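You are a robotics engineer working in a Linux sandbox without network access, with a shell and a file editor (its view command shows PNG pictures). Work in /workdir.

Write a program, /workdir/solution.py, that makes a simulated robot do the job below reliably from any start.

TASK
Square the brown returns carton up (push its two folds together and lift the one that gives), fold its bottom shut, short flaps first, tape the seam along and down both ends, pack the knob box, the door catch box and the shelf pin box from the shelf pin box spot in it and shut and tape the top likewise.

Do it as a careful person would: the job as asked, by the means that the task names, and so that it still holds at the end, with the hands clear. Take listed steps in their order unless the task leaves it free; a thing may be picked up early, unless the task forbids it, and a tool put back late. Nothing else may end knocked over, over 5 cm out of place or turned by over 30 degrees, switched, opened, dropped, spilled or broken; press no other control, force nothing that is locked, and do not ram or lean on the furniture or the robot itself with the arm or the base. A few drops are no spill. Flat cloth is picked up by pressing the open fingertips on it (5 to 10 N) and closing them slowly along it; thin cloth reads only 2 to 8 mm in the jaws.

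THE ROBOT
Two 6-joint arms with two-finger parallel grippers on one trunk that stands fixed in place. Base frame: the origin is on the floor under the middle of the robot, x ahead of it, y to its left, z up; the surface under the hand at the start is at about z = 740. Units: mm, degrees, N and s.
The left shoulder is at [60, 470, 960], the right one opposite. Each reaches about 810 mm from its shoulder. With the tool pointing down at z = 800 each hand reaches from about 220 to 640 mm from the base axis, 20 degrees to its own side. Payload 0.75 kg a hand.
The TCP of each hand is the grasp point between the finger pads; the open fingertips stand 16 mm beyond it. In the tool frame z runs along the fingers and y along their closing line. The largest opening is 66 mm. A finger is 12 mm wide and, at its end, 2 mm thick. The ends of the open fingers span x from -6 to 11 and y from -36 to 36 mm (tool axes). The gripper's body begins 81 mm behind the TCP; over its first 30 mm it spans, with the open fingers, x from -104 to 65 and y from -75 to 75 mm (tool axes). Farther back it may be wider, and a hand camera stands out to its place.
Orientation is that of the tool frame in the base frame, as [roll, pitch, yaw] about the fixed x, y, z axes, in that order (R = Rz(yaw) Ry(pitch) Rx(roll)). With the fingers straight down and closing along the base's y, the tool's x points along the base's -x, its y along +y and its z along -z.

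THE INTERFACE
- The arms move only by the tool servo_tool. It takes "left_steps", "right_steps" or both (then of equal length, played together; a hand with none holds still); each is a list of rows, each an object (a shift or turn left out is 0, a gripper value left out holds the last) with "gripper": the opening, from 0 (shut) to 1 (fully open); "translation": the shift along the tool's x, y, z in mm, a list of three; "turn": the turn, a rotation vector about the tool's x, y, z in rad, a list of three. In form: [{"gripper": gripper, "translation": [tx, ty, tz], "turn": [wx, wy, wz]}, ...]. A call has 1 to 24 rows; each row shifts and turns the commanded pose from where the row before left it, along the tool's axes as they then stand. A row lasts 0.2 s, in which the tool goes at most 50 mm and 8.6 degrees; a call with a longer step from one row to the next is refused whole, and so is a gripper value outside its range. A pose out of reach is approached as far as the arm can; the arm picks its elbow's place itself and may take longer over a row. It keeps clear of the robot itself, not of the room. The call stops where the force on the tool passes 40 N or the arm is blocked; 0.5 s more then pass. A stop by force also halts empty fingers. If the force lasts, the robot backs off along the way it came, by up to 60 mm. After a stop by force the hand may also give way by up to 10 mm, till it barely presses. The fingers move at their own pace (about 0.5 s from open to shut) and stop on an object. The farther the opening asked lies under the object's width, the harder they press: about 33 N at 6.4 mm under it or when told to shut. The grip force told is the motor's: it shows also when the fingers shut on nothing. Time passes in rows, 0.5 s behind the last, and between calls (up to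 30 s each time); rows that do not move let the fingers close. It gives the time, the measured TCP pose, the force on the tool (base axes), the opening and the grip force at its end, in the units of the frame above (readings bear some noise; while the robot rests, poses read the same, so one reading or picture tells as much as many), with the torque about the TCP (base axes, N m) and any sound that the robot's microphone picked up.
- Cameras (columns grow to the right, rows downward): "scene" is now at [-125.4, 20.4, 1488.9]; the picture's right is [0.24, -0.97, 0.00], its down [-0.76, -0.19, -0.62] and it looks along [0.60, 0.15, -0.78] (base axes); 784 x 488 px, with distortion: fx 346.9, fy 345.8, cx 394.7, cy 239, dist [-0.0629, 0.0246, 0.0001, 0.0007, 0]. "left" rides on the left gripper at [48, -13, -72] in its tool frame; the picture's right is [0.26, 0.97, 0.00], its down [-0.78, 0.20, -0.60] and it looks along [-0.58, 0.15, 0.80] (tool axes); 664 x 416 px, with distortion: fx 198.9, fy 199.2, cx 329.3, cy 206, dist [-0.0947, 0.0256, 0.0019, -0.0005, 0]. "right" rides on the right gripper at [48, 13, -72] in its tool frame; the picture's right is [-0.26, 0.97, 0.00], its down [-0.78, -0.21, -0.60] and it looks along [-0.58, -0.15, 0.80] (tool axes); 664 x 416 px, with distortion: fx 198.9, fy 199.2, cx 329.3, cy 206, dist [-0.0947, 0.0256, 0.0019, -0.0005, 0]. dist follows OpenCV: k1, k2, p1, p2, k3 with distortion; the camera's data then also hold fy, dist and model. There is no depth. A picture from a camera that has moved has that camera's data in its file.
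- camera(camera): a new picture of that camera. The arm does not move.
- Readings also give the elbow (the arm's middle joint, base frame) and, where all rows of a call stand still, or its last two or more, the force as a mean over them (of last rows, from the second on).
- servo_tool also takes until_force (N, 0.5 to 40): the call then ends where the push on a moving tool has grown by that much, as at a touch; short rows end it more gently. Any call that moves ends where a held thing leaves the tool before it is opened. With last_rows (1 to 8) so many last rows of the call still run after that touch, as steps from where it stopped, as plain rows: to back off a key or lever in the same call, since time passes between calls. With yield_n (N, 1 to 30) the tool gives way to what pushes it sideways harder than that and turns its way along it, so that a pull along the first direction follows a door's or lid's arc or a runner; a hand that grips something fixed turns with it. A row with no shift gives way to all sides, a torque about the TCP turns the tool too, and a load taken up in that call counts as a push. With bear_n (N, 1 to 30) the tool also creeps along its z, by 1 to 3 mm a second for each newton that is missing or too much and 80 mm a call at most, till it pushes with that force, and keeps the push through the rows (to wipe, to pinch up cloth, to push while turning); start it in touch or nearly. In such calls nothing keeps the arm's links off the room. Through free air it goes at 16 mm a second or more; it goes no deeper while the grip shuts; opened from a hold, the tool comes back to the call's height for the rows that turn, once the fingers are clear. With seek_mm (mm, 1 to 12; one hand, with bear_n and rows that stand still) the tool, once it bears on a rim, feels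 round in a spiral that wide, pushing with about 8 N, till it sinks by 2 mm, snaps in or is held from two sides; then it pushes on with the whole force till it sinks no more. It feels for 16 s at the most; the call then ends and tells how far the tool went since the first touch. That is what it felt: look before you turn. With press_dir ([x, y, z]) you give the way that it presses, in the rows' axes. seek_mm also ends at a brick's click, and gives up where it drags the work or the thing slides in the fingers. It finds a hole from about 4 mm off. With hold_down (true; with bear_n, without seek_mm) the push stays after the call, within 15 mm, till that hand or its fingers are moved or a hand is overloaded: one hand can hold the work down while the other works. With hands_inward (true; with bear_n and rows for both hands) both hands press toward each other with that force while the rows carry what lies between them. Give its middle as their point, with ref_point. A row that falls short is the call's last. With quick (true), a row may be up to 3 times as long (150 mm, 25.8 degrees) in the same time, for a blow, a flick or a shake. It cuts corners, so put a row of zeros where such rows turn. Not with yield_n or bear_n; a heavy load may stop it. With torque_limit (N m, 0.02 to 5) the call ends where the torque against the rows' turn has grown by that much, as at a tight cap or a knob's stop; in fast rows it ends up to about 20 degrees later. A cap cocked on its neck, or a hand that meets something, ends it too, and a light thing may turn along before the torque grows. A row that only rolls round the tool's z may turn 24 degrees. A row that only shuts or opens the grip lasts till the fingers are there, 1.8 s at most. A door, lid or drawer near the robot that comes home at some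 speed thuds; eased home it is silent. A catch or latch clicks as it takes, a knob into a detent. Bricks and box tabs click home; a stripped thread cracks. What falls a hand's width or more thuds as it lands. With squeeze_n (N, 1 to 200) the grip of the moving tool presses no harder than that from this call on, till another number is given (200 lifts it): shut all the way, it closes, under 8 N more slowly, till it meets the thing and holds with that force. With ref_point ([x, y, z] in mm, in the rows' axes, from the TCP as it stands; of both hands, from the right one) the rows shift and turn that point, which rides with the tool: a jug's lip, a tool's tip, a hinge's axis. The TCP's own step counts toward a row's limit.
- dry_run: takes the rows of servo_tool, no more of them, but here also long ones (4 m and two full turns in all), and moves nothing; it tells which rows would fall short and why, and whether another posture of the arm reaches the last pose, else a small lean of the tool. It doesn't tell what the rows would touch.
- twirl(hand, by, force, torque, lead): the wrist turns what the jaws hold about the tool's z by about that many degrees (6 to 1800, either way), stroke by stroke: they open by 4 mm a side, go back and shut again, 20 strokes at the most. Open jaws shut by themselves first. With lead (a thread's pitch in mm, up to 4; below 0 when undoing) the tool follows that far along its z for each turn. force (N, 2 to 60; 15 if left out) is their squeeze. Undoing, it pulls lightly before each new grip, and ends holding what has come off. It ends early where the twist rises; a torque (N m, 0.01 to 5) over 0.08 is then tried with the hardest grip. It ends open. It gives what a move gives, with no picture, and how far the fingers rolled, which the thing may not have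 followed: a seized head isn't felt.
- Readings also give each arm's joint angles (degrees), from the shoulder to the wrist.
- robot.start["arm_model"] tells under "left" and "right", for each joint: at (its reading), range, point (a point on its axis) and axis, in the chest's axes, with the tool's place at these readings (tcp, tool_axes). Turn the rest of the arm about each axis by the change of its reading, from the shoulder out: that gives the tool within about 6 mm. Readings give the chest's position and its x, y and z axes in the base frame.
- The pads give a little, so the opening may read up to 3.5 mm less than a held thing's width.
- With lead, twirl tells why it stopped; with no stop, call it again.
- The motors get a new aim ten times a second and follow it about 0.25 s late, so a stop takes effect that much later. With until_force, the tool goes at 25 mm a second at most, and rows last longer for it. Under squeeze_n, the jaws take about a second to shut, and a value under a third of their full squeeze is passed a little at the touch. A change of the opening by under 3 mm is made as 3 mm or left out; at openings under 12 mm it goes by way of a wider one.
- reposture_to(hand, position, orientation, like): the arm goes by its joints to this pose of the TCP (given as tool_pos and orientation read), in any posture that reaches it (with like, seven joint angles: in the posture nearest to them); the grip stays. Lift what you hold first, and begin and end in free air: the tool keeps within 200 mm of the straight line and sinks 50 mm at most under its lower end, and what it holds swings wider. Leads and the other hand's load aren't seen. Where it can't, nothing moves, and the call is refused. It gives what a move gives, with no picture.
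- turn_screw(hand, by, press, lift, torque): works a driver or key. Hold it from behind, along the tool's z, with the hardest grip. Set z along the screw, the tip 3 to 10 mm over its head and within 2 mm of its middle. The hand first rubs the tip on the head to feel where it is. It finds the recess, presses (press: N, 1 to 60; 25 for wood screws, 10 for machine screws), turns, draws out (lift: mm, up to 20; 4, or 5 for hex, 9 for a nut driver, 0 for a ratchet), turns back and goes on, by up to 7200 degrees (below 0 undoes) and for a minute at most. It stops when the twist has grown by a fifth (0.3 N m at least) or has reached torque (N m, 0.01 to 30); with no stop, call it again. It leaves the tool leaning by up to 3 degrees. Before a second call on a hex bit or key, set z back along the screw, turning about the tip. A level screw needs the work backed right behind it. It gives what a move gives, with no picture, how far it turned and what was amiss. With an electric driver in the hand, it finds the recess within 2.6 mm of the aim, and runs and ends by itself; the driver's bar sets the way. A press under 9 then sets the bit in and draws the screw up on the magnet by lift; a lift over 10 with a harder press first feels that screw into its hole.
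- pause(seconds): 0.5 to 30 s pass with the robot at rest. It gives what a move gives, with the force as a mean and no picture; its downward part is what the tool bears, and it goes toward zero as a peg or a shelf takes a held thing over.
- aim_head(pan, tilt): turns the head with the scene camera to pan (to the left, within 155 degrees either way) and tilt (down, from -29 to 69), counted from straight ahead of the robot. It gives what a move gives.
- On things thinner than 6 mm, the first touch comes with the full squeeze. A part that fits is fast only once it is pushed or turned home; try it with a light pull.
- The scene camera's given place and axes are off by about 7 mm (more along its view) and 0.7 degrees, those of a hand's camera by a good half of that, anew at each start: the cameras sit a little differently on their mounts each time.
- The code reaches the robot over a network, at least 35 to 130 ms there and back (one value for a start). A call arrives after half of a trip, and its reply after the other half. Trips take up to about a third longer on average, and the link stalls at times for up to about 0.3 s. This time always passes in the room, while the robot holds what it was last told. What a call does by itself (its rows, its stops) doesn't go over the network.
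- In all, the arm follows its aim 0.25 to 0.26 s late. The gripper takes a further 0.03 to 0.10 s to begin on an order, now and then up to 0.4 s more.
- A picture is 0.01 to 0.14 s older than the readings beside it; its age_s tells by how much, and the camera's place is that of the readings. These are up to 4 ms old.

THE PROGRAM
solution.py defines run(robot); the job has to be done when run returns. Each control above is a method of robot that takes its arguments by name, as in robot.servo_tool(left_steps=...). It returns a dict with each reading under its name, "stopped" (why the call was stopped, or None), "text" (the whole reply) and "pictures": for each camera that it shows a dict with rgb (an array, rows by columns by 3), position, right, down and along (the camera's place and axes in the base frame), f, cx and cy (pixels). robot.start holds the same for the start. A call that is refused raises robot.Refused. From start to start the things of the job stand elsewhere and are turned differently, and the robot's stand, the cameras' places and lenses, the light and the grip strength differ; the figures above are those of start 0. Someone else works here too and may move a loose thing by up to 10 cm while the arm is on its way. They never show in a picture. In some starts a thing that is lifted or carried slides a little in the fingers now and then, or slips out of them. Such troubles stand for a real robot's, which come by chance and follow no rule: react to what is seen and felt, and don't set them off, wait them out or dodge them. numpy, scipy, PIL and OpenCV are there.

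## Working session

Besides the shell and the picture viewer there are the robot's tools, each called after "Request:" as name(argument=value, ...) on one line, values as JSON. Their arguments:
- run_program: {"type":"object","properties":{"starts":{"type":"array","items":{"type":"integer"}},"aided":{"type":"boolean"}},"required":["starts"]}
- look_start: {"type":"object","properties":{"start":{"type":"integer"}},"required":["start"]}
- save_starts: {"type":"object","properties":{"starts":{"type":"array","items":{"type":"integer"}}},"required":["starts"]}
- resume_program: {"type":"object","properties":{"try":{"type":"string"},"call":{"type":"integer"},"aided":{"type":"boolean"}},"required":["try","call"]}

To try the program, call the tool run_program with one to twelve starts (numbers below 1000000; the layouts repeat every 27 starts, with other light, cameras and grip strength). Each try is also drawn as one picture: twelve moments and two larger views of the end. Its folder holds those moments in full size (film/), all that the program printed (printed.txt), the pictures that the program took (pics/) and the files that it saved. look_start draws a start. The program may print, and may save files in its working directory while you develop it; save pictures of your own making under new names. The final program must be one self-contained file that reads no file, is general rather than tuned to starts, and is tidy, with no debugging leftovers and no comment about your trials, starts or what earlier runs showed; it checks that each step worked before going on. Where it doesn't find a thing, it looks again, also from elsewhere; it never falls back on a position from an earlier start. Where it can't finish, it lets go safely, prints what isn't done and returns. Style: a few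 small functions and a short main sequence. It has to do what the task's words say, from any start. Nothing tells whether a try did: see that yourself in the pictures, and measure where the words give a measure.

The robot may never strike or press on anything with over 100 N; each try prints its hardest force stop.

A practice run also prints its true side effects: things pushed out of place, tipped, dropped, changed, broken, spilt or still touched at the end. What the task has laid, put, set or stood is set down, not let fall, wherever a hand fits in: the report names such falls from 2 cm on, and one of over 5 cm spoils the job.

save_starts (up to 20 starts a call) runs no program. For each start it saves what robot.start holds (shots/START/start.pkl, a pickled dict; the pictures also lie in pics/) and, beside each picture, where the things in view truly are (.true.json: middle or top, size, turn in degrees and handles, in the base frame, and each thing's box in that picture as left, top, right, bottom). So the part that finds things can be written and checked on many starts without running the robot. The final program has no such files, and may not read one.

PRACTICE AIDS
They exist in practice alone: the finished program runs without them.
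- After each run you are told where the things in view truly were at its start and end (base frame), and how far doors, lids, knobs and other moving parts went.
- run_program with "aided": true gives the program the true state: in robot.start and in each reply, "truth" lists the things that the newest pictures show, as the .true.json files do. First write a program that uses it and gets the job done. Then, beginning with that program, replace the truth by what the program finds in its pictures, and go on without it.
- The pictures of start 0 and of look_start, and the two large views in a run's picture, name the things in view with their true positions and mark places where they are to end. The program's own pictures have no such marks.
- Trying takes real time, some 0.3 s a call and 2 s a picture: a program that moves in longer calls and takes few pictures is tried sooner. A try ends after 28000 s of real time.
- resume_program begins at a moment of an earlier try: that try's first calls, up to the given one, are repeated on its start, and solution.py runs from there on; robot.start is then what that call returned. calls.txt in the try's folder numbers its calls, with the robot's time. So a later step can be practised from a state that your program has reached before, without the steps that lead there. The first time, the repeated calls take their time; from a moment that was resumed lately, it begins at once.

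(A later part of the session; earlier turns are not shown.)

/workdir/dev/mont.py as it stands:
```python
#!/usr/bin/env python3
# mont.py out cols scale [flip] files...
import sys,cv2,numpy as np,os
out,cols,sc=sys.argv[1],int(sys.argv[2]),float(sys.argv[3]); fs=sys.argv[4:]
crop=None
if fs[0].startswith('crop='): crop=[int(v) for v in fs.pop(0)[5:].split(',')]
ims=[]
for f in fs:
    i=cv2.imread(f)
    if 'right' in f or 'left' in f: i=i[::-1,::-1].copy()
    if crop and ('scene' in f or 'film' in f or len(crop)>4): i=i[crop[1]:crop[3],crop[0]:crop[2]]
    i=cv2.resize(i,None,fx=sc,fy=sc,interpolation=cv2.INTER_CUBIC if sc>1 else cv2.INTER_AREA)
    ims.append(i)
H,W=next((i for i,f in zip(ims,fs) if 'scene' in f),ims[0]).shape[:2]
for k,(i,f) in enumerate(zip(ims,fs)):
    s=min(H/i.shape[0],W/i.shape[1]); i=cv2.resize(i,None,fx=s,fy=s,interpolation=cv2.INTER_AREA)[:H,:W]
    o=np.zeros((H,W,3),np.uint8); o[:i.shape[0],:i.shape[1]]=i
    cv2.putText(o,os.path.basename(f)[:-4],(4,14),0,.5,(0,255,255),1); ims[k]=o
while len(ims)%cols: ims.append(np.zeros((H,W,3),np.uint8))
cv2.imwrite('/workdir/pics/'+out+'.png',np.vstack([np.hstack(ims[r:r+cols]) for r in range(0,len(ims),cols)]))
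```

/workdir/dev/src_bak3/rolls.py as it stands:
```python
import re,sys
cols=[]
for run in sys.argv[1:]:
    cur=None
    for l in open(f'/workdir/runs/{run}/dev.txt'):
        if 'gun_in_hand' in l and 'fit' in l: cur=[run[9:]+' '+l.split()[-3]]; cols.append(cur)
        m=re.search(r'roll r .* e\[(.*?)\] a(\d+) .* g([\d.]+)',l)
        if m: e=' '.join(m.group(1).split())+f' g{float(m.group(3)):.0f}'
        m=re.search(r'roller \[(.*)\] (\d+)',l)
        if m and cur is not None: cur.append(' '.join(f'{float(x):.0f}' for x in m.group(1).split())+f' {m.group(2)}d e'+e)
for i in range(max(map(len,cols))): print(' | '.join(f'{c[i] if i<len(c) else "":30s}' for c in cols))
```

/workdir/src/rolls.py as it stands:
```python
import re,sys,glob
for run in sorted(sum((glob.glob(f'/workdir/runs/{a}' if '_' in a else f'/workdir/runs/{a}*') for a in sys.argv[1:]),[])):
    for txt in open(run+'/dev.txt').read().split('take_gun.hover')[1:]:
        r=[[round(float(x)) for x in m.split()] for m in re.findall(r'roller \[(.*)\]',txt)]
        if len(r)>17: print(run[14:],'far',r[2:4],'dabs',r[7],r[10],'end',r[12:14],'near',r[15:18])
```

```bash
cd /workdir/src; cat y_dev.py x_log.py mk.sh seg.sh tr.sh smoke.py; ls /workdir; ls /workdir/runs 2>/dev/null | tail -30
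```

```text
import pickle, glob, sys, traceback, time
np.set_printoptions(precision=1, suppress=True, linewidth=220)
def say(*a):
    with open('dev.txt','a') as f: f.write(' '.join(map(str,a))+'\n')
def load(h,q):
    T,P,A=chain(h,q); m=.79*.75*(P[2]-P[0])+.74*(.38*P[2]+.62*P[4]-P[0])+.96*(P[4]+125*T[:3,2]-P[0])
    return 9.81e-3*A[1]@np.cross(m,-Z)
def caller():
    n=[f.name for f in traceback.extract_stack() if f.name not in('call','play','go','look','caller','_truth','fit','locate','search','<lambda>','<listcomp>','<genexpr>','<dictcomp>')]
    return '.'.join(n[-2:])
class DevRig(Rig):
    n=0
    def begin(s):
        s.truth={}; s.pics=[]; s.log=[]; s.note(s.robot.start)
    def note(s,r):
        s.fresh={t['name'].replace('brown returns ','').replace('carton ',''):t for t in r.get('truth') or []}; s.truth.update(s.fresh)
    def call(s,name,**k):
        s.n+=1; r=super().call(name,**k); s.note(r)
        s.log.append((s.n,name,k,{a:b for a,b in r.items() if a not in('pictures','truth','text')}))
        for h in HANDS:
            if h+'_steps' in k or k.get('hand')==h:
                T=s.at(h); W=s.arms[h].wanted; q=read_joints(r,h); e=T[:3,3]-W[:3,3]
                if len(k.get(h+'_steps',()))==24 and np.abs(e).max()>15 and not r['stopped']: continue
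                say(f"#{s.n} t{r['t']:.0f} {caller()} {h[0]} p{T[:3,3].round().astype(int)} e{e.round().astype(int)} a{gap(T,W)[1]:.0f} F{np.round(r.get(h+'_mean force',r[h+'_wrist_force'])).astype(int)} g{r[h+'_grip_width']} q{q.round().astype(int)} L{load(h,q):.1f}".replace('  ',' ').replace('  ',' ').replace('[ ','['))
        known=('stops so far','stopped','text','t','truth','pictures','taken')
        ex={a:b for a,b in r.items() if not a.startswith(('left_','right_','chest','head pan','left joints allow','right joints allow','stopped')) and a not in known}
        if r['stopped'] or ex: say('    !!',s.n,(r['stopped'] or '')[:150],str(ex)[:200])
        return r
    def look(s,camera='scene'):
        p=super().look(camera); name=f'p{s.n:03d}_{s.step}_{camera}.png'; cv2.imwrite(name,p['rgb'][:,:,::-1])
        s.pics.append(dict({k:v for k,v in p.items() if k!='rgb'},file=name,n=s.n,truth=s.fresh,why=caller(),step=s.step,hands={h:s.at(h) for h in HANDS},qs={h:read_joints(s.reply,h)+s.arms[h].offsets for h in HANDS}))
        p['dev']=s.pics[-1]
        if camera=='scene' and s.fresh: s.state()
        if 'roll' in caller() and 'red tape gun' in s.fresh and 'true_roller' in globals(): say('      roller',*true_roller(s.truth))
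        return p
    def play(s,rows,options):
        n=FILM.get(caller().split('.')[-1])
        if not n: return super().play(rows,options)
        for i in range(0,max(map(len,rows.values())),n):
            super().play({h:r[i:i+n] for h,r in rows.items()},options)
            for c in FILM.get('cams',('scene',)): s.look(c)
    def state(s):
        f=s.fresh; out=[]
        for k in ('carton','red tape gun',*BOXES):
            if k in f: t=f[k]; out.append(f"{k[:3]}{np.array(t.get('centre',t.get('top'))).astype(int).tolist()}{t.get('yaw',0):.0f}/{t.get('tilt','')}".replace(' ',''))
        if 'left wall' in f: out.append(f"th{f['left wall']['now']:.0f}")
        out+=[''.join(w[0] for w in k.split()[:2])+f"={t['now']:.0f}" for k,t in sorted(f.items(),key=lambda a:a[0].split()[::-1]) if 'flap' in k]
        line=' '.join(o for o in out if o not in getattr(s,'last',''))
        if line: say('   T',s.n,line)
        s.last=out
def run(robot):
    if RESUME:
        rig=DevRig.__new__(DevRig); d=pickle.load(open(glob.glob(f'/workdir/runs/{RESUME[0]}*')[0]+f'/ck_{RESUME[1]}.pkl','rb'))
        arms=d.pop('arms'); rig.__dict__.update(d); rig.robot=robot; rig.arms={h:Arm.__new__(Arm) for h in HANDS}; rig.pics=[]; rig.log=[]; rig.carton=None
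        for h in HANDS: rig.arms[h].__dict__.update(arms[h])
    else:
        rig=DevRig(robot); rig.begin()
    steps=PLAN(); names=[s[0] for s in steps]
    try:
        for name,f,*a in steps[names.index(RESUME[1]) if RESUME else 0:]:
            rig.step=name; say(f'== {name} at call {rig.n} cpu {time.process_time():.0f}')
            pickle.dump(dict({k:v for k,v in rig.__dict__.items() if k not in('robot','pics','log','carton')},arms={h:a_.__dict__ for h,a_ in rig.arms.items()}),open(f'ck_{name}.pkl','wb'))
            if name==STOP: break
            DO(rig,f,*a)
        rig.step='end'; rig.look(); say('== finished',rig.n)
    except Exception:
        say('EXC',repr(sys.exc_info()[1]),[(x.name,x.lineno) for x in traceback.extract_tb(sys.exc_info()[2])]); rig.step='exc'; rig.look()
    pickle.dump(rig.log,open('log.pkl','wb')); pickle.dump(rig.pics,open('pics.pkl','wb'))
RESUME=STOP=None; FILM={}
class Abort(Exception): pass
LIMIT=2
def DO(rig,what,step,check,*a):
    n=[0]
    def st(*a):
        n[0]+=1
        if n[0]>LIMIT: raise Abort(what)
        try: step(*a)
        except Trouble as e: say('TROUBLE',rig.n,str(e)[:200],[x.name for x in traceback.extract_tb(e.__traceback__)][1:]); raise
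    def ck(*a):
        try: r=check(*a)
        except Trouble as e: say('TROUBLE in check',e); r=False
        say('CHECK',rig.step,r); return r or check.__name__ in LAX
    if not attempt(rig,what,st,ck,*a): raise Abort(what)
LAX=()
NAMES='survey clear square stand short1 long1 tape1 flip splay pack1 pack2 pack3 short2 long2 tape2'.split()
def PLAN(): return [(n,*s) for n,s in zip(NAMES,STEPS)]
_fit,_tint=fit,tape_tint
def fit(pic,shape,guess,slack,bends=(),tries=1500):
    f=_fit(pic,shape,guess,slack,bends,tries)
    say('   fit',caller(),f.place[:3,3].round().astype(int),'%.1f'%np.degrees(np.arctan2(f.place[1,0],f.place[0,0])),f.bends.round().astype(int),'d%.0f/%.0f'%gap(guess,f.place),'s%.0f q%.2f'%f[3:])
    pic['dev'].setdefault('fits',[]).append((guess,slack,bends,tries,f[1:])); return f
def tape_tint(*a):
    r=_tint(*a); say('   tint',(100*r).astype(int)); return r
def print(*a): say('PRINT',*a)


def true_carton(t):
    f,l=t['carton'],t['left wall']; P=placed(*f['centre'][:2],f['yaw']%180); n=P[:3,1]
    return shifted(P,n*87*np.sign(n@(l['centre']-P[:3,3])))
def true_roller(t):
    g=t['red tape gun']; P=true_carton(t); c,h=apply(inv(P),[g['centre'],g['handles'][0]]); d=c-h
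    psi=np.arctan2(-d[2],d[0])-np.arctan2(17,93.5); R=rot(Y,np.degrees(psi))@rot(X,-90); r=c+R@ROLLER; r[1]+=d[1]*1.5
    return r-(0,0,t['carton']['centre'][2]+53-TABLE),round(np.degrees(psi))
#!/bin/bash
# mk.sh "python lines" [extra files]
cd /workdir/src; { cat [a-h]_*.py "${@:2}" y_dev.py; echo -e "$1"; } > ../solution.py; python3 -m py_compile ../solution.py
#!/bin/bash
# seg.sh run from to [grep] : log between two call numbers
awk -v a=$2 -v b=$3 '/^#/{n=substr($1,2)+0} /^   T /{n=$2+0} n>=a&&n<=b' /workdir/runs/$1/dev.txt | grep -E "${4:-.}" | sed -E 's/ t[0-9]+ / /; s/[a-z_]+\.([a-z_]+) /\1 /; s/ +/ /g; s/\[ /[/g' | if [ -z "$Q" ]; then sed -E 's/ q\[.*\]//'; else cat; fi | cut -c1-${W:-170}
#!/bin/bash
# tr.sh run : troubles of all its starts
for d in /workdir/runs/$1*/; do echo "--- $(basename $d) $(grep '^==' $d/dev.txt | awk '{printf "%s:%s ",substr($2,1,6),$5}')"; grep -E 'TROUBLE|CHECK.*False|EXC|!! [0-9]+ ([a-zA-Z]| .*reach)' $d/dev.txt | sed -E 's/ +/ /g' | cut -c1-${W:-150}; echo "tints $(grep tint $d/dev.txt | tr -d '[]' | awk '{m=999;for(i=2;i<=NF;i++)if($i<m)m=$i;printf "%s%s ",(NF>6?"|":""),m}')"; done
#!/usr/bin/env python3
# runs every step and check on a fake robot, to catch plain Python errors
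import sys,os,pickle,glob,traceback,builtins
os.makedirs('/tmp/dry',exist_ok=True); os.chdir('/tmp/dry')
for f in glob.glob('*'): os.remove(f)
exec(compile(open('/workdir/solution.py').read(),'/workdir/solution.py','exec'))
class Fake:
    class Refused(Exception): pass
    start=pickle.load(open('/workdir/shots/25/start.pkl','rb'))
    def __getattr__(s,name):
        def f(**k):
            r=dict(s.start,stopped=None,left_grip_width=50,right_grip_width=22)
            for h in HANDS: r[h+'_joint angles']=np.insert(rig.arms[h].q,2,0)
            if k.get('camera') in HANDS:
                h=k['camera']; T=rig.arms[h].wanted@rig.mounts[h]
                r['pictures']={h:dict(s.start['pictures'][h],position=T[:3,3],right=T[:3,0],down=T[:3,1],along=T[:3,2])}
            return r
        return f
key='_fit' if '_fit' in globals() else 'fit'; F=globals()[key]
def quick(pic,shape,guess,slack,bends=(),tries=0):
    b=np.array([np.mean(x) for x in bends]); shape(*b[:,None])
    return Sighting(shape,TURNING_PLACE if tries==12000 and 'tap' not in what and 'fold the long' not in what else TAPING_PLACE if tries==12000 else guess,b,1,1)
globals()[key]=quick
matches=lambda pics:0
fit_errors=lambda *a:({c:(np.zeros(6),np.eye(4)) for c in CAMERAS},1)
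rig=globals().get('DevRig',Rig)(Fake()); rig.step='x'; getattr(rig,'begin',int)()
for what,step,check,*a in STEPS+[('rec',recover,recover,h) for h in HANDS]:
    for f in step,check:
        try: f(rig,*a)
        except Trouble as e: builtins.print(f.__name__,'trouble',e); [rig.anchor(h,REST[h]) for h in HANDS]
if 'DO' in globals(): DO(rig,*STEPS[0]); pickle.dumps(rig.pics); pickle.dumps(rig.log); pickle.dumps({k:v for k,v in rig.__dict__.items() if k not in('robot','carton','arms','put_down')})
builtins.print('smoke ok')
__pycache__
dev
pics
runs
shots
solution.py
src
start0
050_start26
050_start5
051_start2
052_start2
053_start19
054_start0
054_start15
054_start2
054_start26
054_start5
054_start7
055_start1
055_start15
055_start2
055_start3
055_start4
055_start6
056_start10
056_start11
056_start12
056_start13
056_start8
056_start9
057_start14
057_start16
057_start17
057_start18
057_start19
057_start20
058_start16
```

```bash
cd /workdir/src; W=200 ./seg.sh 057_start16 245 290; echo ======; ./seg.sh 058_start16 255 300; ls /workdir/runs/058_start16
```

```text
 T 245 car[312,8,876]-91/90 th91
 fit fit_carton [395 11 740] 89.8 [1 5 1 -1 3] d42/20 s928 q1.44
 fit fit_sleeve [350 189 740] 89.8 [3] d224/0 s134 q0.68
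 fit fit_sleeve [447 13 740] 90.2 [89] d37/0 s314 q0.89
CHECK stand True
== short1 at call 245 cpu 169
 fit fit_carton [397 10 740] 89.9 [2 3 13 1 3] d41/20 s810 q1.34
#247 hover l p[397 196 978] e[0 -1 -1] a0 F[-8 7 -3] g0.0 L6.9
#247 hover r p[397 -173 979] e[0 3 1] a0 F[-8 -7 -3] g0.0 L7.2
 T 248 bb=0 fb=0 rb=-0 bt=0 ft=0 rt=-0
 fit confirm [397 10 740] 90.0 [2 3 13 1 3] d1/0 s820 q1.35
 fit confirm [397 10 740] 89.8 [2 3 13 1 3] d1/0 s820 q1.35
#249 come_down l p[398 194 979] e[0 -3 1] a0 F[-6 4 -2] g0.0 L6.9
#249 come_down r p[398 -172 980] e[1 4 2] a0 F[-5 -4 -1] g0.0 L7.2
#250 bend_flaps l p[397 108 911] e[-1 -8 7] a1 F[8 -12 4] g0.0 L8.2
#250 bend_flaps r p[395 -86 913] e[-2 9 9] a2 F[8 12 4] g0.0 L8.5
#251 stay l p[397 109 910] e[0 -7 6] a1 F[7 -11 3] g0.0 L8.2
#251 stay r p[396 -87 913] e[-2 8 9] a1 F[7 12 4] g0.0 L8.4
#253 bend_flaps l p[399 108 964] e[1 -1 -3] a0 F[0 0 -5] g0.0 L8.2
#253 bend_flaps r p[400 -86 968] e[3 2 1] a0 F[6 8 -1] g0.0 L8.5
#254 rest l p[373 468 1076] e[2 -2 3] a0 F[7 -1 4] g0.0 L3.3
#254 rest r p[342 -600 1077] e[0 2 4] a0 F[6 -2 5] g0.0 L3.2
 T 255 car[310,8,876]-91/90 th90 lb=86
 fit fit_carton [396 11 740] 89.8 [1 3 92 0 92] d42/20 s748 q1.34
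 fit short_flaps_are_in [396 11 740] 89.3 [1 3 91 0 95] d0/1 s810 q1.39
CHECK short1 True
== long1 at call 255 cpu 184
 fit fit_carton [395 11 740] 89.2 [1 5 90 -34 92] d43/21 s845 q1.43
#257 hover r p[316 -32 1059] e[0 3 2] a0 F[-8 -11 -7] g53.5 L8.1
 T 258 bb=0 fb=0 rb=83 bt=-0 ft=1 rt=-0
 fit confirm [395 11 740] 89.0 [1 5 90 -34 92] d0/0 s536 q1.11
 fit confirm [395 11 740] 88.9 [1 5 90 -34 92] d0/0 s535 q1.11
#259 come_down r p[316 -31 1045] e[-1 4 2] a0 F[5 6 4] g53.5 L8.1
#260 tow r p[313 -20 1000] e[0 1 0] a0 F[2 2 5] g53.5 L8.3
#261 stay r p[313 -19 1000] e[0 2 -1] a0 F[1 0 5] g2.6 L8.3
#262 tow r p[366 -155 1000] e[1 1 0] a0 F[-8 -4 -1] g2.6 L7.5
#263 stay r p[367 -156 999] e[2 0 -1] a0 F[-5 -4 -1] g52.8 L7.5
#264 tow r p[378 -163 1042] e[1 1 -1] a0 F[-10 -7 -5] g52.8 L7.6
#265 rest r p[342 -599 1076] e[0 2 4] a0 F[7 -2 4] g52.8 L3.2
 T 266 car[341,-138,876]-50/90 red[470,-500,769]10/0
 fit fit_carton [406 -79 740] 131.8 [1 4 86 1 85] d49/22 s792 q1.27
#267 hover l p[514 28 997] e[-2 -2 1] a0 F[-16 11 -5] g0.0 L10.3
#267 hover r p[292 -180 998] e[0 2 -1] a1 F[1 0 5] g0.0 L4.0
 T 268 th90 bb=0 fb=1 lb=86 rb=83 bt=0 ft=1 lt=0 rt=-0
 fit confirm [407 -79 740] 131.8 [1 4 86 1 85] d1/0 s838 q1.31
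 fit confirm [407 -79 740] 131.9 [1 4 86 1 85] d1/0 s838 q1.31
#269 come_down l p[515 28 998] e[-1 -3 2] a0 F[-10 7 -2] g0.0 L10.3
#269 come_down r p[291 -181 997] e[0 2 -2] a1 F[0 -1 3] g0.0 L4.0
#270 bend_flaps l p[492 -5 987] e[64 43 45] a9 F[2 1 3] g0.0 L10.0
#270 bend_flaps r p[384 -99 983] e[5 5 38] a5 F[-2 -2 2] g0.0 L6.6
 !! 270 stopped in row 15 (left hand): the force on the tool passed its limit at 40 N (the readings are from after the stop); the commanded pose is now the me {}
TROUBLE 270 stopped in row 15 (left hand): the force on the tool passed its limit at 40 N (the readings are from after the stop); the commanded pose is now the measured one ['fold_long_flaps', 'bend_f
PRINT fold the long bottom flaps: stopped in row 15 (left hand): the force on the tool passed its limit at 40 N (the readings are from after the stop); the commanded pose is now the measured one
#271 nudge l p[494 -3 1027] e[2 2 -4] a1 F[-6 7 -7] g0.0 L10.0
#272 nudge l p[495 -2 1070] e[3 3 -6] a1 F[-14 13 -8] g0.0 L10.0
#273 rest l p[371 470 1077] e[0 0 4] a1 F[8 -1 4] g0.0 L3.3
#274 anchor l p[369 471 1075] e[-2 1 2] a1 F[7 -1 5] g0.0 L3.2
#275 nudge r p[383 -100 1027] e[-1 -1 -3] a1 F[0 0 -5] g0.0 L6.4
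#276 nudge r p[383 -99 1073] e[-1 0 -2] a0 F[0 0 -5] g0.0 L6.3
#277 rest r p[341 -600 1079] e[0 2 6] a1 F[7 -3 3] g0.0 L3.2
#278 anchor r p[340 -601 1078] e[-2 1 5] a0 F[6 -2 5] g0.0 L3.2
 T 279 car[451,225,762]-101/9 red[470,-500,769]10/0 th89 bb=1 fb=19 rb=80 bt=2
 fit fit_carton [337 -53 740] 90.7 [10 16 83 -1 5] d72/19 s249 q0.79
CHECK long1 False
 fit fit_carton [336 -51 740] 89.6 [10 19 8 -1 6] d72/20 s279 q0.82
#281 hover r p[288 -97 1056] e[0 0 -1] a0 F[-8 -8 -5] g52.5 L6.9
 T 282 rt=-0
 fit confirm [337 -52 740] 90.7 [10 19 8 -1 6] d1/1 s143 q0.69
 fit confirm [337 -52 740] 90.7 [10 19 8 -1 6] d1/1 s143 q0.69
#283 come_down r p[288 -97 1036] e[1 1 -1] a0 F[2 2 4] g52.5 L7.0
#284 tow r p[274 -83 995] e[1 0 -1] a0 F[3 1 4] g52.5 L7.1
#285 stay r p[273 -83 994] e[0 1 -2] a0 F[1 0 3] g0.0 L7.0
#286 tow r p[380 -144 995] e[0 0 -1] a0 F[-12 -9 -4] g0.0 L8.7
#287 stay r p[380 -144 995] e[1 0 -1] a0 F[-9 -7 -3] g53.5 L8.7
#288 tow r p[400 -145 1035] e[1 0 -2] a0 F[-15 -11 -7] g53.5 L9.0
#289 rest r p[342 -602 1077] e[0 -1 4] a1 F[6 -2 4] g53.5 L3.2
 T 290 red[470,-500,769]10/0
 fit fit_carton [338 -53 740] 90.9 [10 27 89 0 4] d71/19 s316 q0.86
======
#257 hover r p[315 -30 1058] e[-1 3 1] a0 F[-7 -11 -6] g53.5 L8.1
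 T 258 bb=0 fb=0 rb=83 bt=-0 ft=1 rt=-0
 fit confirm [395 11 740] 88.5 [0 4 91 -1 96] d1/0 s613 q1.18
 fit confirm [395 11 740] 88.4 [0 4 91 -1 96] d1/0 s614 q1.19
#259 come_down r p[315 -30 1040] e[-1 4 -3] a1 F[7 8 4] g53.5 L8.1
#260 tow r p[313 -19 1000] e[0 1 0] a0 F[2 2 4] g53.5 L8.2
#261 stay r p[312 -19 999] e[-1 1 -2] a0 F[-1 -3 2] g2.6 L8.2
#262 tow r p[366 -156 999] e[1 0 -1] a0 F[-9 -6 -4] g2.6 L7.5
#263 stay r p[367 -157 999] e[2 -1 -1] a0 F[-9 -6 -4] g52.8 L7.5
#264 tow r p[378 -164 1042] e[2 1 -1] a0 F[-9 -7 -6] g52.8 L7.5
#265 rest r p[342 -599 1077] e[1 3 4] a1 F[7 -2 5] g52.8 L3.2
 T 266 car[341,-140,876]-49/90 red[470,-500,769]10/0
 fit fit_carton [408 -79 740] 131.9 [1 2 87 2 85] d50/22 s791 q1.27
#267 hover l p[517 27 998] e[-1 -3 2] a0 F[-17 11 -4] g0.0 L10.3
#267 hover r p[294 -181 998] e[2 1 -1] a0 F[1 1 5] g0.0 L4.0
 T 268 th90 bb=0 fb=1 lb=86 rb=83 bt=0 ft=1 lt=0 rt=-0
 fit confirm [408 -80 740] 131.7 [1 2 87 2 85] d0/0 s739 q1.22
 fit confirm [408 -80 740] 131.8 [1 2 87 2 85] d1/0 s739 q1.22
#269 come_down l p[517 27 999] e[0 -3 3] a0 F[-11 8 -2] g0.0 L10.3
#269 come_down r p[293 -181 997] e[1 1 -2] a0 F[0 0 3] g0.0 L4.0
#270 bend_flaps l p[498 9 991] e[68 58 49] a0 F[19 -12 2] g0.0 L10.3
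#270 bend_flaps r p[314 -163 1000] e[-67 -59 55] a0 F[-5 -5 -2] g0.0 L4.6
#273 bend_flaps l p[479 -7 992] e[50 41 50] a0 F[17 -13 2] g0.0 L10.2
#273 bend_flaps r p[335 -143 999] e[-46 -39 54] a0 F[-6 -7 -1] g0.0 L5.2
 T 274 car[341,-139,876]-50/90 bb=1 fb=2
#276 bend_flaps l p[470 -15 990] e[41 33 48] a2 F[19 -5 4] g0.0 L10.1
#276 bend_flaps r p[355 -125 995] e[-26 -21 50] a0 F[-11 -9 1] g0.0 L5.9
 T 277 car[341,-135,876]-50/90 th89 bb=14 fb=24 bt=1
#279 bend_flaps l p[480 -10 989] e[50 38 47] a6 F[22 6 12] g0.0 L10.0
#279 bend_flaps r p[372 -110 989] e[-8 -7 44] a1 F[-18 -20 13] g0.0 L6.3
 T 280 car[351,-127,876]-51/90 fb=34 lb=87 rb=84 bt=8 ft=-6
#282 bend_flaps l p[439 -47 953] e[10 1 11] a2 F[5 1 8] g0.0 L10.1
#282 bend_flaps r p[382 -103 952] e[2 1 6] a1 F[0 1 9] g0.0 L6.7
 T 283 car[339,-136,876]-52/90 red[470,-500,769]10/0 bb=76 fb=81 lb=89 bt=-2 ft=4
#285 stay l p[436 -49 941] e[6 -1 -1] a1 F[5 -2 10] g0.0 L10.2
#285 stay r p[381 -103 943] e[0 0 -3] a0 F[-1 1 9] g0.0 L6.7
#287 bend_flaps l p[434 -47 950] e[-19 -20 -40] a1 F[-1 1 -3] g0.0 L10.2
#287 bend_flaps r p[379 -106 958] e[23 20 -35] a1 F[-1 0 -4] g0.0 L6.6
 T 288 car[337,-137,876]-52/90 th90 bb=78 fb=72 rb=89 bt=-1 ft=6
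#290 bend_flaps l p[441 -40 968] e[-12 -13 -22] a1 F[0 -1 -4] g0.0 L10.1
#290 bend_flaps r p[370 -113 978] e[14 13 -16] a0 F[6 7 0] g0.0 L6.3
 T 291 bb=57 fb=53 lb=88 rb=88 ft=2 rt=-0
#293 bend_flaps l p[456 -28 988] e[3 -1 -2] a0 F[-6 5 -5] g0.0 L10.1
#293 bend_flaps r p[358 -125 996] e[1 0 3] a0 F[5 7 0] g0.0 L5.9
 T 294 bb=53
#296 rest l p[374 470 1076] e[3 0 4] a1 F[7 0 5] g0.0 L3.3
#296 rest r p[341 -597 1076] e[-1 4 3] a0 F[6 -2 2] g0.0 L3.1
 T 297 red[470,-500,769]10/0
 fit fit_carton [407 -81 740] 128.3 [0 51 93 56 88] d51/18 s778 q1.36
CHECK long1 True
== tape1 at call 297 cpu 28
== finished 298
calls.txt
ck_long1.pkl
ck_tape1.pkl
dev.txt
film
film.png
log.pkl
p256_long1_scene.png
p258_long1_scene.png
p266_long1_scene.png
p268_long1_scene.png
p271_long1_scene.png
p272_long1_right.png
p274_long1_scene.png
p275_long1_right.png
p277_long1_scene.png
p278_long1_right.png
p280_long1_scene.png
p281_long1_right.png
p283_long1_scene.png
p284_long1_right.png
p288_long1_scene.png
p289_long1_right.png
p291_long1_scene.png
p292_long1_right.png
p294_long1_scene.png
p295_long1_right.png
p297_long1_scene.png
p298_end_scene.png
pics
pics.pkl
printed.txt
solution.py
```

```bash
cd /workdir/src; cat flaps.py; python3 flaps.py 056; python3 flaps.py 057; cd /workdir/runs/058_start16; python3 /workdir/dev/mont.py m 2 1 crop=0,0,664,416 p275_long1_right.png p278_long1_right.png p281_long1_right.png p284_long1_right.png
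```

```text
import re,sys,glob
for run in sorted(sum((glob.glob(f'/workdir/runs/{a}*') for a in sys.argv[1:]),[])):
    txt=open(run+'/dev.txt').read(); out=[]
    for k,w in (('1','b'),('2','t')):
        if f'== long{k}' not in txt: continue
        a=txt.split(f'== short{k}')[1].split(f'== tape{k}')[0]; s,l=a.split(f'== long{k}')
        pre=s+l.split('.bend_flaps l')[0]
        ang=[','.join(x for x in re.findall(f' {f}{w}=(-?\\d+)',pre) if int(x)>20) for f in 'lr']
        ez=[e.split()[-1] for e in re.findall(r'bend_flaps.stay . .*? e\[(.*?)\]',s)]
        e2=[' '.join(e.split()) for e in re.findall(r'\.bend_flaps . .*? e\[(.*?)\]',l)[:2]]
        out.append(f"l{ang[0]} r{ang[1]} ez{','.join(ez)}")
    print(run[14:],*out,sep=' | ')
056_start10 | l89,89 r90,90 ez2,4 | l88,88 r89,89 ez4,4
056_start11 | l91,91 r91,91 ez2,4 | l91,91 r90,90 ez4,6
056_start12 | l91,91 r91,91 ez4,4 | l91,91 r91,91 ez3,4
056_start13 | l89,89 r88,88 ez6,6 | l86,86 r90,90 ez10,4
056_start8 | l89,89 r91,91 ez6,4 | l89,89 r91,91 ez6,3
056_start9 | l88,88 r90,90 ez6,4 | l90,90 r90,90 ez5,5
057_start14 | l86,86 r88,88 ez5,6 | l89,89 r88,88 ez4,1
057_start16 | l86,86 r83,83 ez6,9
057_start17 | l88,88 r89,88 ez5,6 | l88,88 r91,91 ez5,2
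057_start18 | l88,88 r88,88 ez7,6 | l90,90 r91,90 ez4,6
057_start19 | l89,89 r90,90 ez5,2 | l90,90 r90,90 ez5,4
057_start20 | l90,89 r91,91 ez5,4 | l89,89 r91,91 ez5,5
```

View /workdir/pics/m.png

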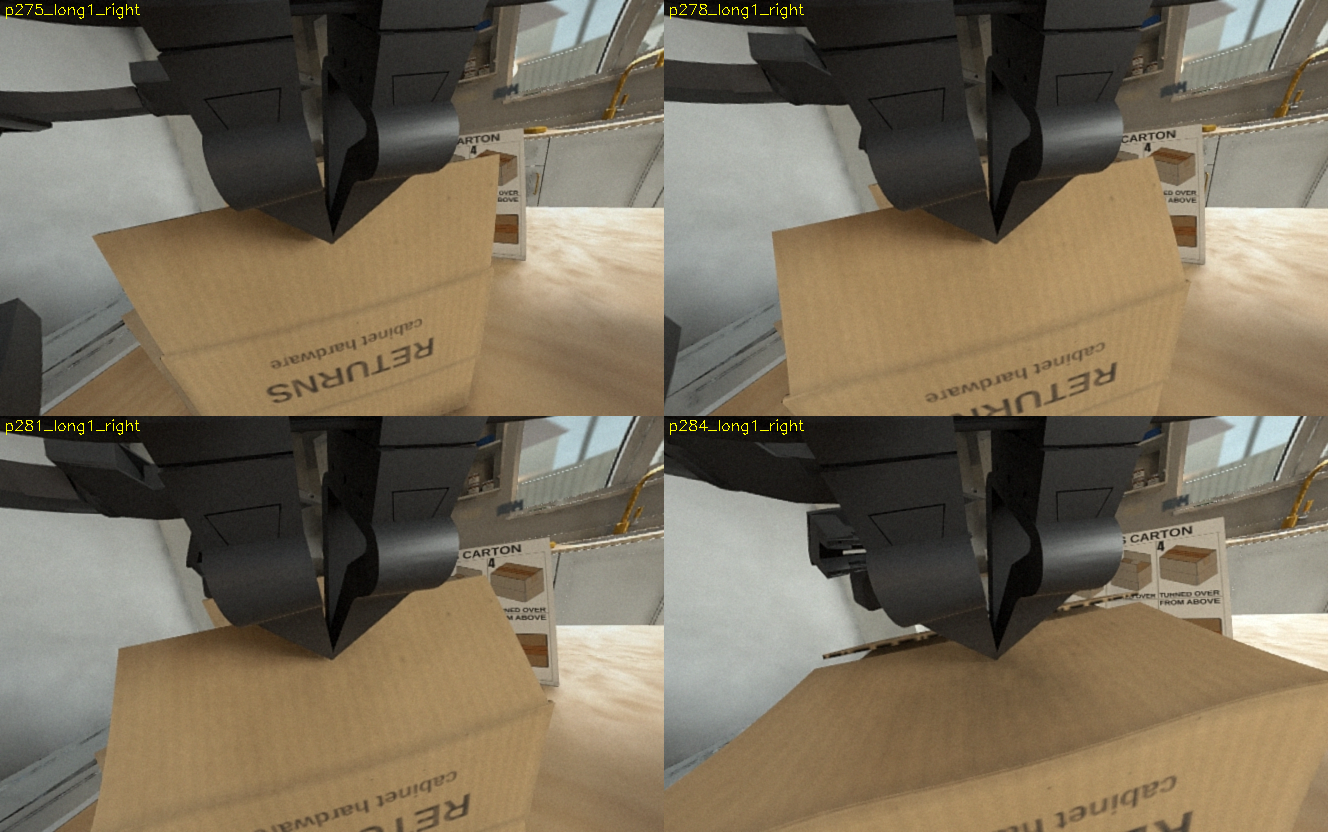

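```bash
cd /workdir/runs; for d in 05[4-7]_*; do echo -n "$d: "; grep -B1 -E "fit .*has_buckled" $d/dev.txt | sed -E 's/.*has_buckled \[[^]]*\] [-0-9.]+ //; s/^ +T [0-9]+.* (th[0-9]+).*/\1/; /^#/d; /^--/d; /^ +T/d' | tr '\n' ';'; echo; done; cd ../src; ./seg.sh 057_start16 109 215 'stay|fit|T |start_folds|square_up'
```

```text
054_start0: [6] d2/2 s697 q1.27;[6] d3/2 s669 q1.24;th13;[13] d6/2 s727 q1.25;
054_start15: th12;[11] d6/2 s821 q1.30;
054_start2: 
054_start26: th12;[12] d6/3 s886 q1.23;
054_start5: th12;[12] d6/3 s780 q1.24;
054_start7: th13;[14] d6/3 s751 q1.26;
055_start1: th12;[12] d6/3 s674 q1.17;
055_start15: th12;[11] d6/1 s902 q1.38;
055_start2: [4] d10/2 s451 q1.08;[1] d12/3 s404 q1.04;[1] d16/3 s369 q1.00;[4] d15/3 s431 q1.06;[3] d13/2 s385 q1.01;[2] d17/3 s368 q1.00;th12;[11] d8/2 s576 q1.17;
055_start3: [1] d13/3 s440 q1.09;[1] d16/1 s442 q1.09;[1] d16/3 s304 q0.92;[3] d12/3 s496 q1.14;[1] d16/2 s503 q1.16;[2] d16/1 s398 q1.03;th13;[12] d6/2 s648 q1.25;
055_start4: [4] d5/2 s869 q1.29;[5] d8/3 s917 q1.32;[5] d4/1 s900 q1.30;th11;[12] d5/2 s974 q1.32;
055_start6: th12;[11] d6/2 s918 q1.27;
056_start10: th11;[11] d6/3 s820 q1.26;
056_start11: [5] d4/2 s983 q1.36;th12;[11] d7/2 s956 q1.30;
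056_start12: th12;[10] d5/2 s888 q1.23;
056_start13: th13;[12] d7/2 s768 q1.27;
056_start8: th12;[12] d2/3 s793 q1.28;
056_start9: th12;[11] d7/2 s744 q1.21;
057_start14: th12;[12] d5/3 s758 q1.29;
057_start16: [2] d16/3 s425 q0.99;[1] d16/1 s390 q0.96;[13] d18/5 s180 q0.71;[1] d14/3 s478 q1.06;[2] d16/4 s394 q0.96;[1] d16/3 s217 q0.78;[2] d15/3 s523 q1.10;[1] d16/4 s416 q0.99;[1] d17/4 s254 q0.82;th13;[12] d7/3 s720 q1.21;
057_start17: th12;[12] d9/3 s851 q1.28;
057_start18: th12;[12] d5/3 s916 q1.25;
057_start19: th11;[12] d6/3 s910 q1.25;
057_start20: [3] d6/3 s1030 q1.41;th12;[12] d4/2 s1057 q1.36;
 T 112 th2 bb=0 fb=0 lb=0 bt=0 ft=0 lt=0
 fit confirm [455 -52 740] 91.4 [1] d1/0 s421 q1.02
 fit confirm [455 -52 740] 91.4 [1] d1/0 s421 q1.02
#115 stay l p[408 44 764] e[-1 -1 2] a0 F[-4 5 15] g0.0 L9.1
#115 stay r p[462 -281 767] e[0 1 -2] a0 F[2 2 13] g0.0 L7.6
 T 118 car[409,88,742]-94/0
 fit fit_sleeve [403 93 740] 86.5 [3] d116/3 s546 q1.10
 fit fit_sleeve [403 93 740] 86.6 [4] d116/3 s541 q1.09
 T 120 th2 bb=0 fb=0 lb=0 bt=0 ft=0 lt=0
 fit confirm [403 86 740] 86.6 [3] d7/0 s500 q1.06
 fit confirm [402 86 740] 86.7 [3] d7/0 s500 q1.06
#121 come_down l p[409 236 759] e[-5 -1 -3] a1 F[-6 3 4] g0.0 L7.3
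#121 come_down r p[384 -206 776] e[-3 0 -2] a0 F[2 1 3] g24.1 L7.0
#122 square_up l p[413 220 756] e[0 -2 -2] a0 F[-7 4 4] g0.0 L7.4
#122 square_up r p[387 -192 769] e[0 0 -1] a0 F[-7 -6 2] g24.1 L7.2
#123 stay l p[412 213 758] e[0 -8 1] a0 F[-7 4 3] g0.0 L7.5
#123 stay r p[387 -185 772] e[-1 7 1] a0 F[-6 -4 3] g24.1 L7.3
#124 start_folds l p[413 212 759] e[0 -11 1] a1 F[3 -2 0] g0.0 L7.5
#124 start_folds r p[386 -181 803] e[-1 8 3] a1 F[-1 0 -5] g24.1 L7.1
#125 stay l p[411 209 759] e[-2 -13 2] a1 F[0 0 1] g0.0 L7.5
#125 stay r p[384 -176 805] e[-3 13 5] a1 F[-1 -1 -5] g24.1 L7.1
 T 126 car[408,77,744]-93/1
 fit has_buckled [404 78 740] 86.7 [2] d16/3 s425 q0.99
#127 stay l p[407 205 760] e[-6 -18 3] a2 F[-2 2 0] g0.0 L7.5
#127 stay r p[381 -169 808] e[-6 20 8] a2 F[2 1 -4] g24.1 L7.2
 T 128 car[406,73,744]-92/1
 fit has_buckled [401 78 740] 87.6 [1] d16/1 s390 q0.96
#129 stay l p[403 197 761] e[-10 -26 4] a3 F[-1 1 0] g0.0 L7.5
#129 stay r p[378 -163 809] e[-10 25 9] a3 F[-1 -1 -5] g24.1 L7.2
 T 130 car[404,66,742]-92/0 fb=-0
 fit has_buckled [393 78 740] 82.5 [13] d18/5 s180 q0.71
#131 open_sleeve l p[407 203 760] e[-5 -14 3] a1 F[-6 3 2] g0.0 L7.5
#131 open_sleeve r p[383 -175 824] e[-5 12 2] a1 F[-2 -1 -6] g24.1 L7.0
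#132 open_sleeve l p[410 202 761] e[-2 -10 4] a1 F[-5 2 3] g0.0 L7.5
#132 open_sleeve r p[386 -174 850] e[-2 7 2] a1 F[-2 -1 -5] g24.1 L7.0
#133 open_sleeve l p[410 193 759] e[-1 -6 3] a1 F[-6 4 4] g0.0 L7.6
#133 open_sleeve r p[387 -162 884] e[-2 5 0] a0 F[-1 -1 -6] g24.1 L7.0
#134 open_sleeve l p[411 177 760] e[1 -6 4] a1 F[-7 4 5] g0.0 L7.7
#134 open_sleeve r p[388 -146 911] e[-2 3 0] a0 F[0 -2 -5] g24.1 L7.1
#135 open_sleeve l p[409 158 759] e[0 -6 4] a1 F[-6 5 6] g0.0 L7.8
#135 open_sleeve r p[390 -126 925] e[-1 2 -3] a0 F[-7 -7 -1] g24.1 L7.4
#136 open_sleeve l p[408 137 759] e[1 -5 5] a1 F[-7 5 5] g0.0 L8.0
#136 open_sleeve r p[390 -103 931] e[-3 3 -2] a0 F[-8 -8 -2] g24.1 L7.7
 T 153 car[403,51,742]-91/0
 fit fit_sleeve [397 49 740] 89.0 [4] d76/1 s554 q1.10
 fit fit_sleeve [397 49 740] 89.0 [4] d77/1 s554 q1.10
 fit fit_sleeve [397 56 740] 89.3 [2] d83/1 s543 q1.11
 fit fit_sleeve [386 52 740] 88.2 [8] d84/2 s545 q1.06
 T 156 th2 bb=0 fb=0 lb=0 bt=0 ft=0 lt=0
 fit confirm [386 52 740] 88.0 [8] d0/0 s322 q0.85
 fit confirm [386 52 740] 88.1 [8] d0/0 s321 q0.85
#159 stay l p[347 147 763] e[-2 -1 1] a0 F[0 -1 20] g0.0 L7.5
#159 stay r p[378 -179 767] e[0 -1 -2] a1 F[1 0 9] g0.0 L7.4
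 T 162 car[416,95,742]-91/0
 fit fit_sleeve [409 101 740] 89.5 [3] d123/0 s550 q1.12
 fit fit_sleeve [406 101 740] 89.4 [4] d123/1 s504 q1.05
 T 164 th2 bb=0 fb=0 lb=0 bt=0 ft=0 lt=0
 fit confirm [410 94 740] 89.4 [3] d7/0 s528 q1.09
 fit confirm [410 94 740] 89.5 [3] d7/0 s528 q1.09
#165 come_down l p[408 244 758] e[-4 -1 -4] a1 F[-4 2 4] g0.0 L7.2
#165 come_down r p[406 -198 776] e[-2 1 -2] a0 F[3 1 3] g24.1 L7.4
#166 square_up l p[413 229 756] e[1 0 -1] a0 F[-8 4 4] g0.0 L7.4
#166 square_up r p[409 -185 768] e[1 -1 -2] a0 F[-7 -6 4] g24.4 L7.6
#167 stay l p[413 229 755] e[1 0 -2] a0 F[-6 11 4] g0.0 L7.4
#167 stay r p[410 -183 769] e[2 1 -1] a0 F[-5 -12 3] g25.7 L7.7
#168 start_folds l p[411 223 756] e[-1 -7 -1] a1 F[0 1 1] g0.0 L7.4
#168 start_folds r p[405 -171 803] e[-3 10 3] a1 F[-1 0 -5] g24.1 L7.5
#169 stay l p[409 219 757] e[-3 -12 0] a1 F[-1 1 1] g0.0 L7.4
#169 stay r p[403 -166 805] e[-5 15 5] a1 F[-1 -1 -5] g24.1 L7.5
 T 170 car[414,87,743]-90/1
 fit has_buckled [413 88 739] 90.8 [1] d14/3 s478 q1.06
#171 stay l p[405 212 758] e[-7 -19 1] a2 F[-4 2 1] g0.0 L7.4
#171 stay r p[399 -159 806] e[-9 22 6] a2 F[-1 -2 -5] g24.1 L7.5
 T 172 car[412,81,744]-89/1
 fit has_buckled [409 86 740] 92.1 [2] d16/4 s394 q0.96
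#173 stay l p[401 206 758] e[-11 -24 1] a3 F[-5 3 0] g0.0 L7.4
#173 stay r p[396 -154 809] e[-12 27 9] a3 F[-1 -1 -4] g24.1 L7.6
 T 174 car[410,75,744]-88/1
 fit has_buckled [411 86 740] 89.8 [1] d16/3 s217 q0.78
#175 start_folds l p[412 223 757] e[0 -8 0] a1 F[3 0 2] g0.0 L7.4
#175 start_folds r p[405 -178 773] e[-3 7 3] a1 F[3 2 4] g24.1 L7.6
#176 start_folds l p[410 246 760] e[-1 1 -2] a0 F[7 -3 -7] g0.0 L7.2
#176 start_folds r p[406 -198 778] e[-2 1 0] a1 F[7 4 -6] g24.1 L7.4
#177 rest l p[372 470 1074] e[1 0 1] a0 F[1 0 -5] g0.0 L3.3
#177 rest r p[342 -601 1078] e[0 0 5] a0 F[6 -2 2] g24.1 L3.2
 T 178 car[411,74,742]-88/0
 fit fit_sleeve [406 81 740] 92.9 [2] d104/3 s513 q1.09
 fit fit_sleeve [406 81 740] 92.4 [4] d104/2 s464 q1.02
 T 180 th2 bb=0 fb=0 lb=0 bt=0 ft=0 lt=0
 fit confirm [405 81 740] 93.2 [2] d1/0 s526 q1.10
 fit confirm [405 81 740] 93.2 [2] d1/0 s525 q1.10
#181 come_down l p[398 225 758] e[-3 0 -4] a1 F[-6 3 4] g0.0 L7.2
#181 come_down r p[424 -217 776] e[0 1 -2] a0 F[2 1 3] g24.1 L7.5
#182 square_up l p[402 209 756] e[0 0 -2] a0 F[-6 5 4] g0.0 L7.4
#182 square_up r p[425 -202 772] e[2 2 0] a0 F[-6 -5 2] g24.1 L7.7
#183 stay l p[400 203 756] e[-3 -7 -2] a1 F[-6 4 3] g0.0 L7.4
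#183 stay r p[423 -195 774] e[0 9 1] a1 F[-6 -4 2] g24.1 L7.7
#184 start_folds l p[400 202 756] e[-2 -9 -1] a1 F[-2 1 1] g0.0 L7.4
#184 start_folds r p[421 -190 807] e[-1 11 4] a1 F[4 2 -4] g24.1 L7.6
#185 stay l p[397 198 756] e[-5 -12 -1] a1 F[-4 3 1] g0.0 L7.4
#185 stay r p[418 -185 808] e[-5 16 5] a2 F[0 0 -4] g24.1 L7.6
 T 186 car[409,67,742]-87/0 fb=-0
 fit has_buckled [405 67 739] 93.4 [2] d15/3 s523 q1.10
#187 stay l p[394 192 758] e[-8 -18 0] a2 F[-1 1 0] g0.0 L7.4
#187 stay r p[414 -179 808] e[-9 22 6] a2 F[-1 -1 -3] g24.1 L7.6
 T 188 car[408,61,743]-86/1
 fit has_buckled [403 66 740] 95.5 [1] d16/4 s416 q0.99
#189 stay l p[391 188 759] e[-11 -23 1] a2 F[-3 3 -1] g0.0 L7.4
#189 stay r p[411 -172 810] e[-12 29 8] a3 F[-1 -1 -4] g24.1 L7.6
 T 190 car[406,56,743]-85/1
 fit has_buckled [401 65 740] 96.4 [1] d17/4 s254 q0.82
#191 start_folds l p[400 203 756] e[-2 -7 -1] a1 F[-3 2 2] g0.0 L7.4
#191 start_folds r p[420 -198 774] e[-3 7 1] a1 F[2 2 3] g24.1 L7.6
#192 start_folds l p[400 224 760] e[-2 0 -2] a0 F[6 -4 -6] g0.0 L7.2
#192 start_folds r p[423 -218 777] e[0 0 -1] a0 F[7 4 -5] g24.1 L7.5
#193 rest l p[373 470 1075] e[2 0 2] a1 F[0 -1 -5] g0.0 L3.3
#193 rest r p[341 -601 1077] e[-1 1 4] a0 F[6 -2 3] g24.1 L3.2
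 T 194 car[406,56,742]-85/0
 fit fit_sleeve [402 56 740] 95.5 [2] d81/5 s593 q1.17
 fit fit_sleeve [401 55 740] 95.1 [4] d81/5 s567 q1.12
 T 196 th2 bb=0 fb=-0 lb=0 bt=0 ft=0 lt=0
 fit confirm [402 62 740] 95.6 [2] d6/0 s319 q0.88
 fit confirm [402 62 740] 95.6 [2] d6/0 s318 q0.88
#199 stay l p[353 147 763] e[0 0 1] a0 F[-1 2 15] g0.0 L7.5
#199 stay r p[422 -173 767] e[-2 1 -2] a1 F[1 1 10] g0.0 L8.1
 T 202 car[405,93,742]-92/0
 fit fit_sleeve [398 93 740] 87.9 [3] d117/2 s558 q1.12
 fit fit_sleeve [398 92 740] 88.2 [4] d116/2 s547 q1.09
 T 204 th2 bb=0 fb=0 lb=0 bt=0 ft=0 lt=0
 fit confirm [399 92 740] 87.6 [3] d1/0 s554 q1.11
 fit confirm [398 93 740] 87.7 [3] d0/0 s553 q1.11
#205 come_down l p[403 236 759] e[-2 -1 -3] a0 F[-1 0 4] g0.0 L7.2
#205 come_down r p[386 -205 777] e[-3 1 -1] a0 F[0 0 2] g24.1 L7.0
#206 square_up l p[405 222 756] e[1 0 -2] a0 F[-8 5 4] g0.0 L7.3
#206 square_up r p[390 -192 767] e[0 -1 -1] a0 F[-6 -5 4] g24.4 L7.3
#207 stay l p[406 221 755] e[2 0 -2] a0 F[-7 12 5] g0.0 L7.3
#207 stay r p[391 -191 767] e[1 1 -1] a0 F[-7 -13 4] g25.7 L7.3
#208 start_folds l p[407 221 756] e[3 -1 -1] a1 F[2 8 2] g0.0 L7.3
#208 start_folds r p[390 -189 796] e[1 0 -2] a1 F[-2 -11 -6] g25.7 L7.2
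#209 stay l p[408 221 756] e[3 -2 -1] a1 F[1 12 2] g0.0 L7.3
#209 stay r p[390 -187 799] e[1 2 2] a0 F[3 -13 -4] g26.4 L7.2
 T 210 car[406,90,742]-92/0 th13 rb=-0
 fit has_buckled [403 91 739] 88.4 [12] d7/3 s720 q1.21
#211 open_sleeve l p[405 216 757] e[1 -1 -1] a1 F[-8 12 3] g0.0 L7.3
#211 open_sleeve r p[389 -185 823] e[0 2 1] a0 F[-1 -10 -6] g25.4 L7.0
#212 open_sleeve l p[405 210 757] e[1 -2 0] a1 F[-3 7 2] g0.0 L7.4
#212 open_sleeve r p[389 -180 849] e[-1 1 1] a0 F[-2 -7 -5] g24.8 L7.0
#213 open_sleeve l p[404 198 757] e[1 -2 0] a1 F[-7 7 2] g0.0 L7.5
#213 open_sleeve r p[389 -165 884] e[-1 2 0] a0 F[0 -5 -5] g24.8 L7.0
#214 open_sleeve l p[402 179 757] e[0 -4 1] a1 F[-6 7 2] g0.0 L7.6
#214 open_sleeve r p[389 -148 910] e[-1 1 0] a0 F[-1 -3 -5] g24.4 L7.1
#215 open_sleeve l p[403 160 756] e[0 -3 1] a1 F[-6 6 3] g0.0 L7.7
#215 open_sleeve r p[393 -127 926] e[1 1 -2] a1 F[-6 -8 -1] g24.4 L7.4
```

```bash
cd /workdir/src; cat ed.py; cp -r /workdir/src /workdir/dev/src_bak4; grep -n "rise in\|speed=55\|-press \* Z\|154, 40\|roll(-152\|roll(-136\|roll(-148" g_steps.py; python3 rolls.py 057 | head -40
```

```text
def sub(f,*pairs):
    s=open('/workdir/src/'+f).read()
    for a,b in zip(pairs[::2],pairs[1::2]):
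        assert s.count(a)==1,(s.count(a),a)
        s=s.replace(a,b)
    open('/workdir/src/'+f,'w').write(s)
def put(f,new):
    """replace top-level defs (or add them before the marker '#@')"""
    import re
    s=open('/workdir/src/'+f).read()
    for d in re.split(r'\n\n\n(?=def |class )',new.strip('\n')):
        name=re.match(r'(def|class) (\w+)',d).group(0)
        m=re.search(r'^'+name+r'\b.*?(?=\n\n\n|\n*\Z)',s,re.S|re.M)
        if m: s=s[:m.start()]+d+s[m.end():]; at=m.start()+len(d)
        else:
            at=locals().get('at',len(s.rstrip('\n'))); s=s[:at]+'\n\n\n'+d+s[at:]; at+=3+len(d)
    open('/workdir/src/'+f,'w').write(s)
def cut(f,*names):
    import re
    s=open('/workdir/src/'+f).read()
    for n in names:
        s,k=re.subn(r'\n\n\ndef '+n+r'\b.*?(?=\n\n\n|\n*\Z)','',s,1,re.S); assert k,n
    open('/workdir/src/'+f,'w').write(s)
165:    for rise in (1, 3.5, -1.5):
236:    rig.go(by_hand([touches(a) for a in np.linspace(0, angle, 10)]), speed=55)
237:    rig.stay(*tools, push=dict.fromkeys(tools, -press * Z))
257:                           {hand: outward(hand, 10) for hand in hands}, 154, 40, 0)
339:    roll(-152, -44, 30, 0, 2, 60)
340:    roll(-136, -44, 30, 11, 2)
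341:    roll(-136, 0, 21, 11, 3.5, 25)
342:    roll(-148, 5, 25, 0, 2)
057_start14 far [[-139, 3, -49], [-139, 4, -17]] dabs [-112, 2, 12] [-100, 4, 12] end [[100, 2, 12], [108, 2, 12]] near [[135, 7, 6], [140, 2, -5], [134, -2, -30]]
057_start14 far [[-139, 4, -51], [-139, 0, -32]] dabs [-107, -2, 12] [-94, -1, 12] end [[106, 1, 12], [118, 1, 11]] near [[139, 5, -4], [153, 8, -11], [133, 7, -19]]
057_start17 far [[-140, 8, -52], [-140, 4, -21]] dabs [-114, -2, 12] [-104, -2, 12] end [[100, -6, 12], [112, -3, 12]] near [[138, 0, 6], [136, 9, -10], [134, 7, -34]]
057_start17 far [[-139, 3, -52], [-140, 6, -33]] dabs [-110, -2, 12] [-98, 0, 12] end [[108, 0, 12], [120, 0, 11]] near [[145, 4, 4], [147, 1, -10], [134, 1, -25]]
057_start18 far [[-140, 4, -52], [-141, 4, -31]] dabs [-117, 2, 12] [-103, 0, 12] end [[95, 1, 12], [108, -1, 12]] near [[136, 4, 5], [139, 0, -5], [132, -3, -38]]
057_start18 far [[-139, 1, -56], [-140, -4, -43]] dabs [-110, -6, 12] [-100, -6, 12] end [[102, 1, 12], [116, 3, 12]] near [[143, 7, 6], [144, 6, -7], [132, 7, -32]]
057_start18 far [[-138, 2, -58], [-139, 1, -41]] dabs [-113, -1, 12] [-98, -1, 12] end [[105, 1, 12], [117, 2, 12]] near [[144, 3, 6], [144, 4, -5], [134, 5, -34]]
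057_start19 far [[-138, 4, -53], [-138, 1, -15]] dabs [-115, 2, 12] [-102, 3, 12] end [[99, 3, 12], [109, 2, 12]] near [[136, 5, 4], [142, 3, -4], [134, 0, -34]]
057_start19 far [[-139, 4, -56], [-139, 3, -37]] dabs [-110, -1, 12] [-99, 2, 12] end [[110, 0, 12], [131, 7, 0]] near [[148, 2, 7], [149, 5, -6], [135, 5, -25]]
057_start20 far [[-140, -4, -54], [-140, -4, -23]] dabs [-116, -3, 12] [-105, -2, 12] end [[101, -3, 12], [112, -1, 11]] near [[140, 1, 5], [141, 5, -7], [133, 8, -29]]
057_start20 far [[-140, -5, -53], [-139, -6, -28]] dabs [-112, -1, 12] [-100, -2, 12] end [[107, -1, 12], [128, 4, 5]] near [[142, 3, 6], [142, 2, -6], [133, 4, -29]]
```

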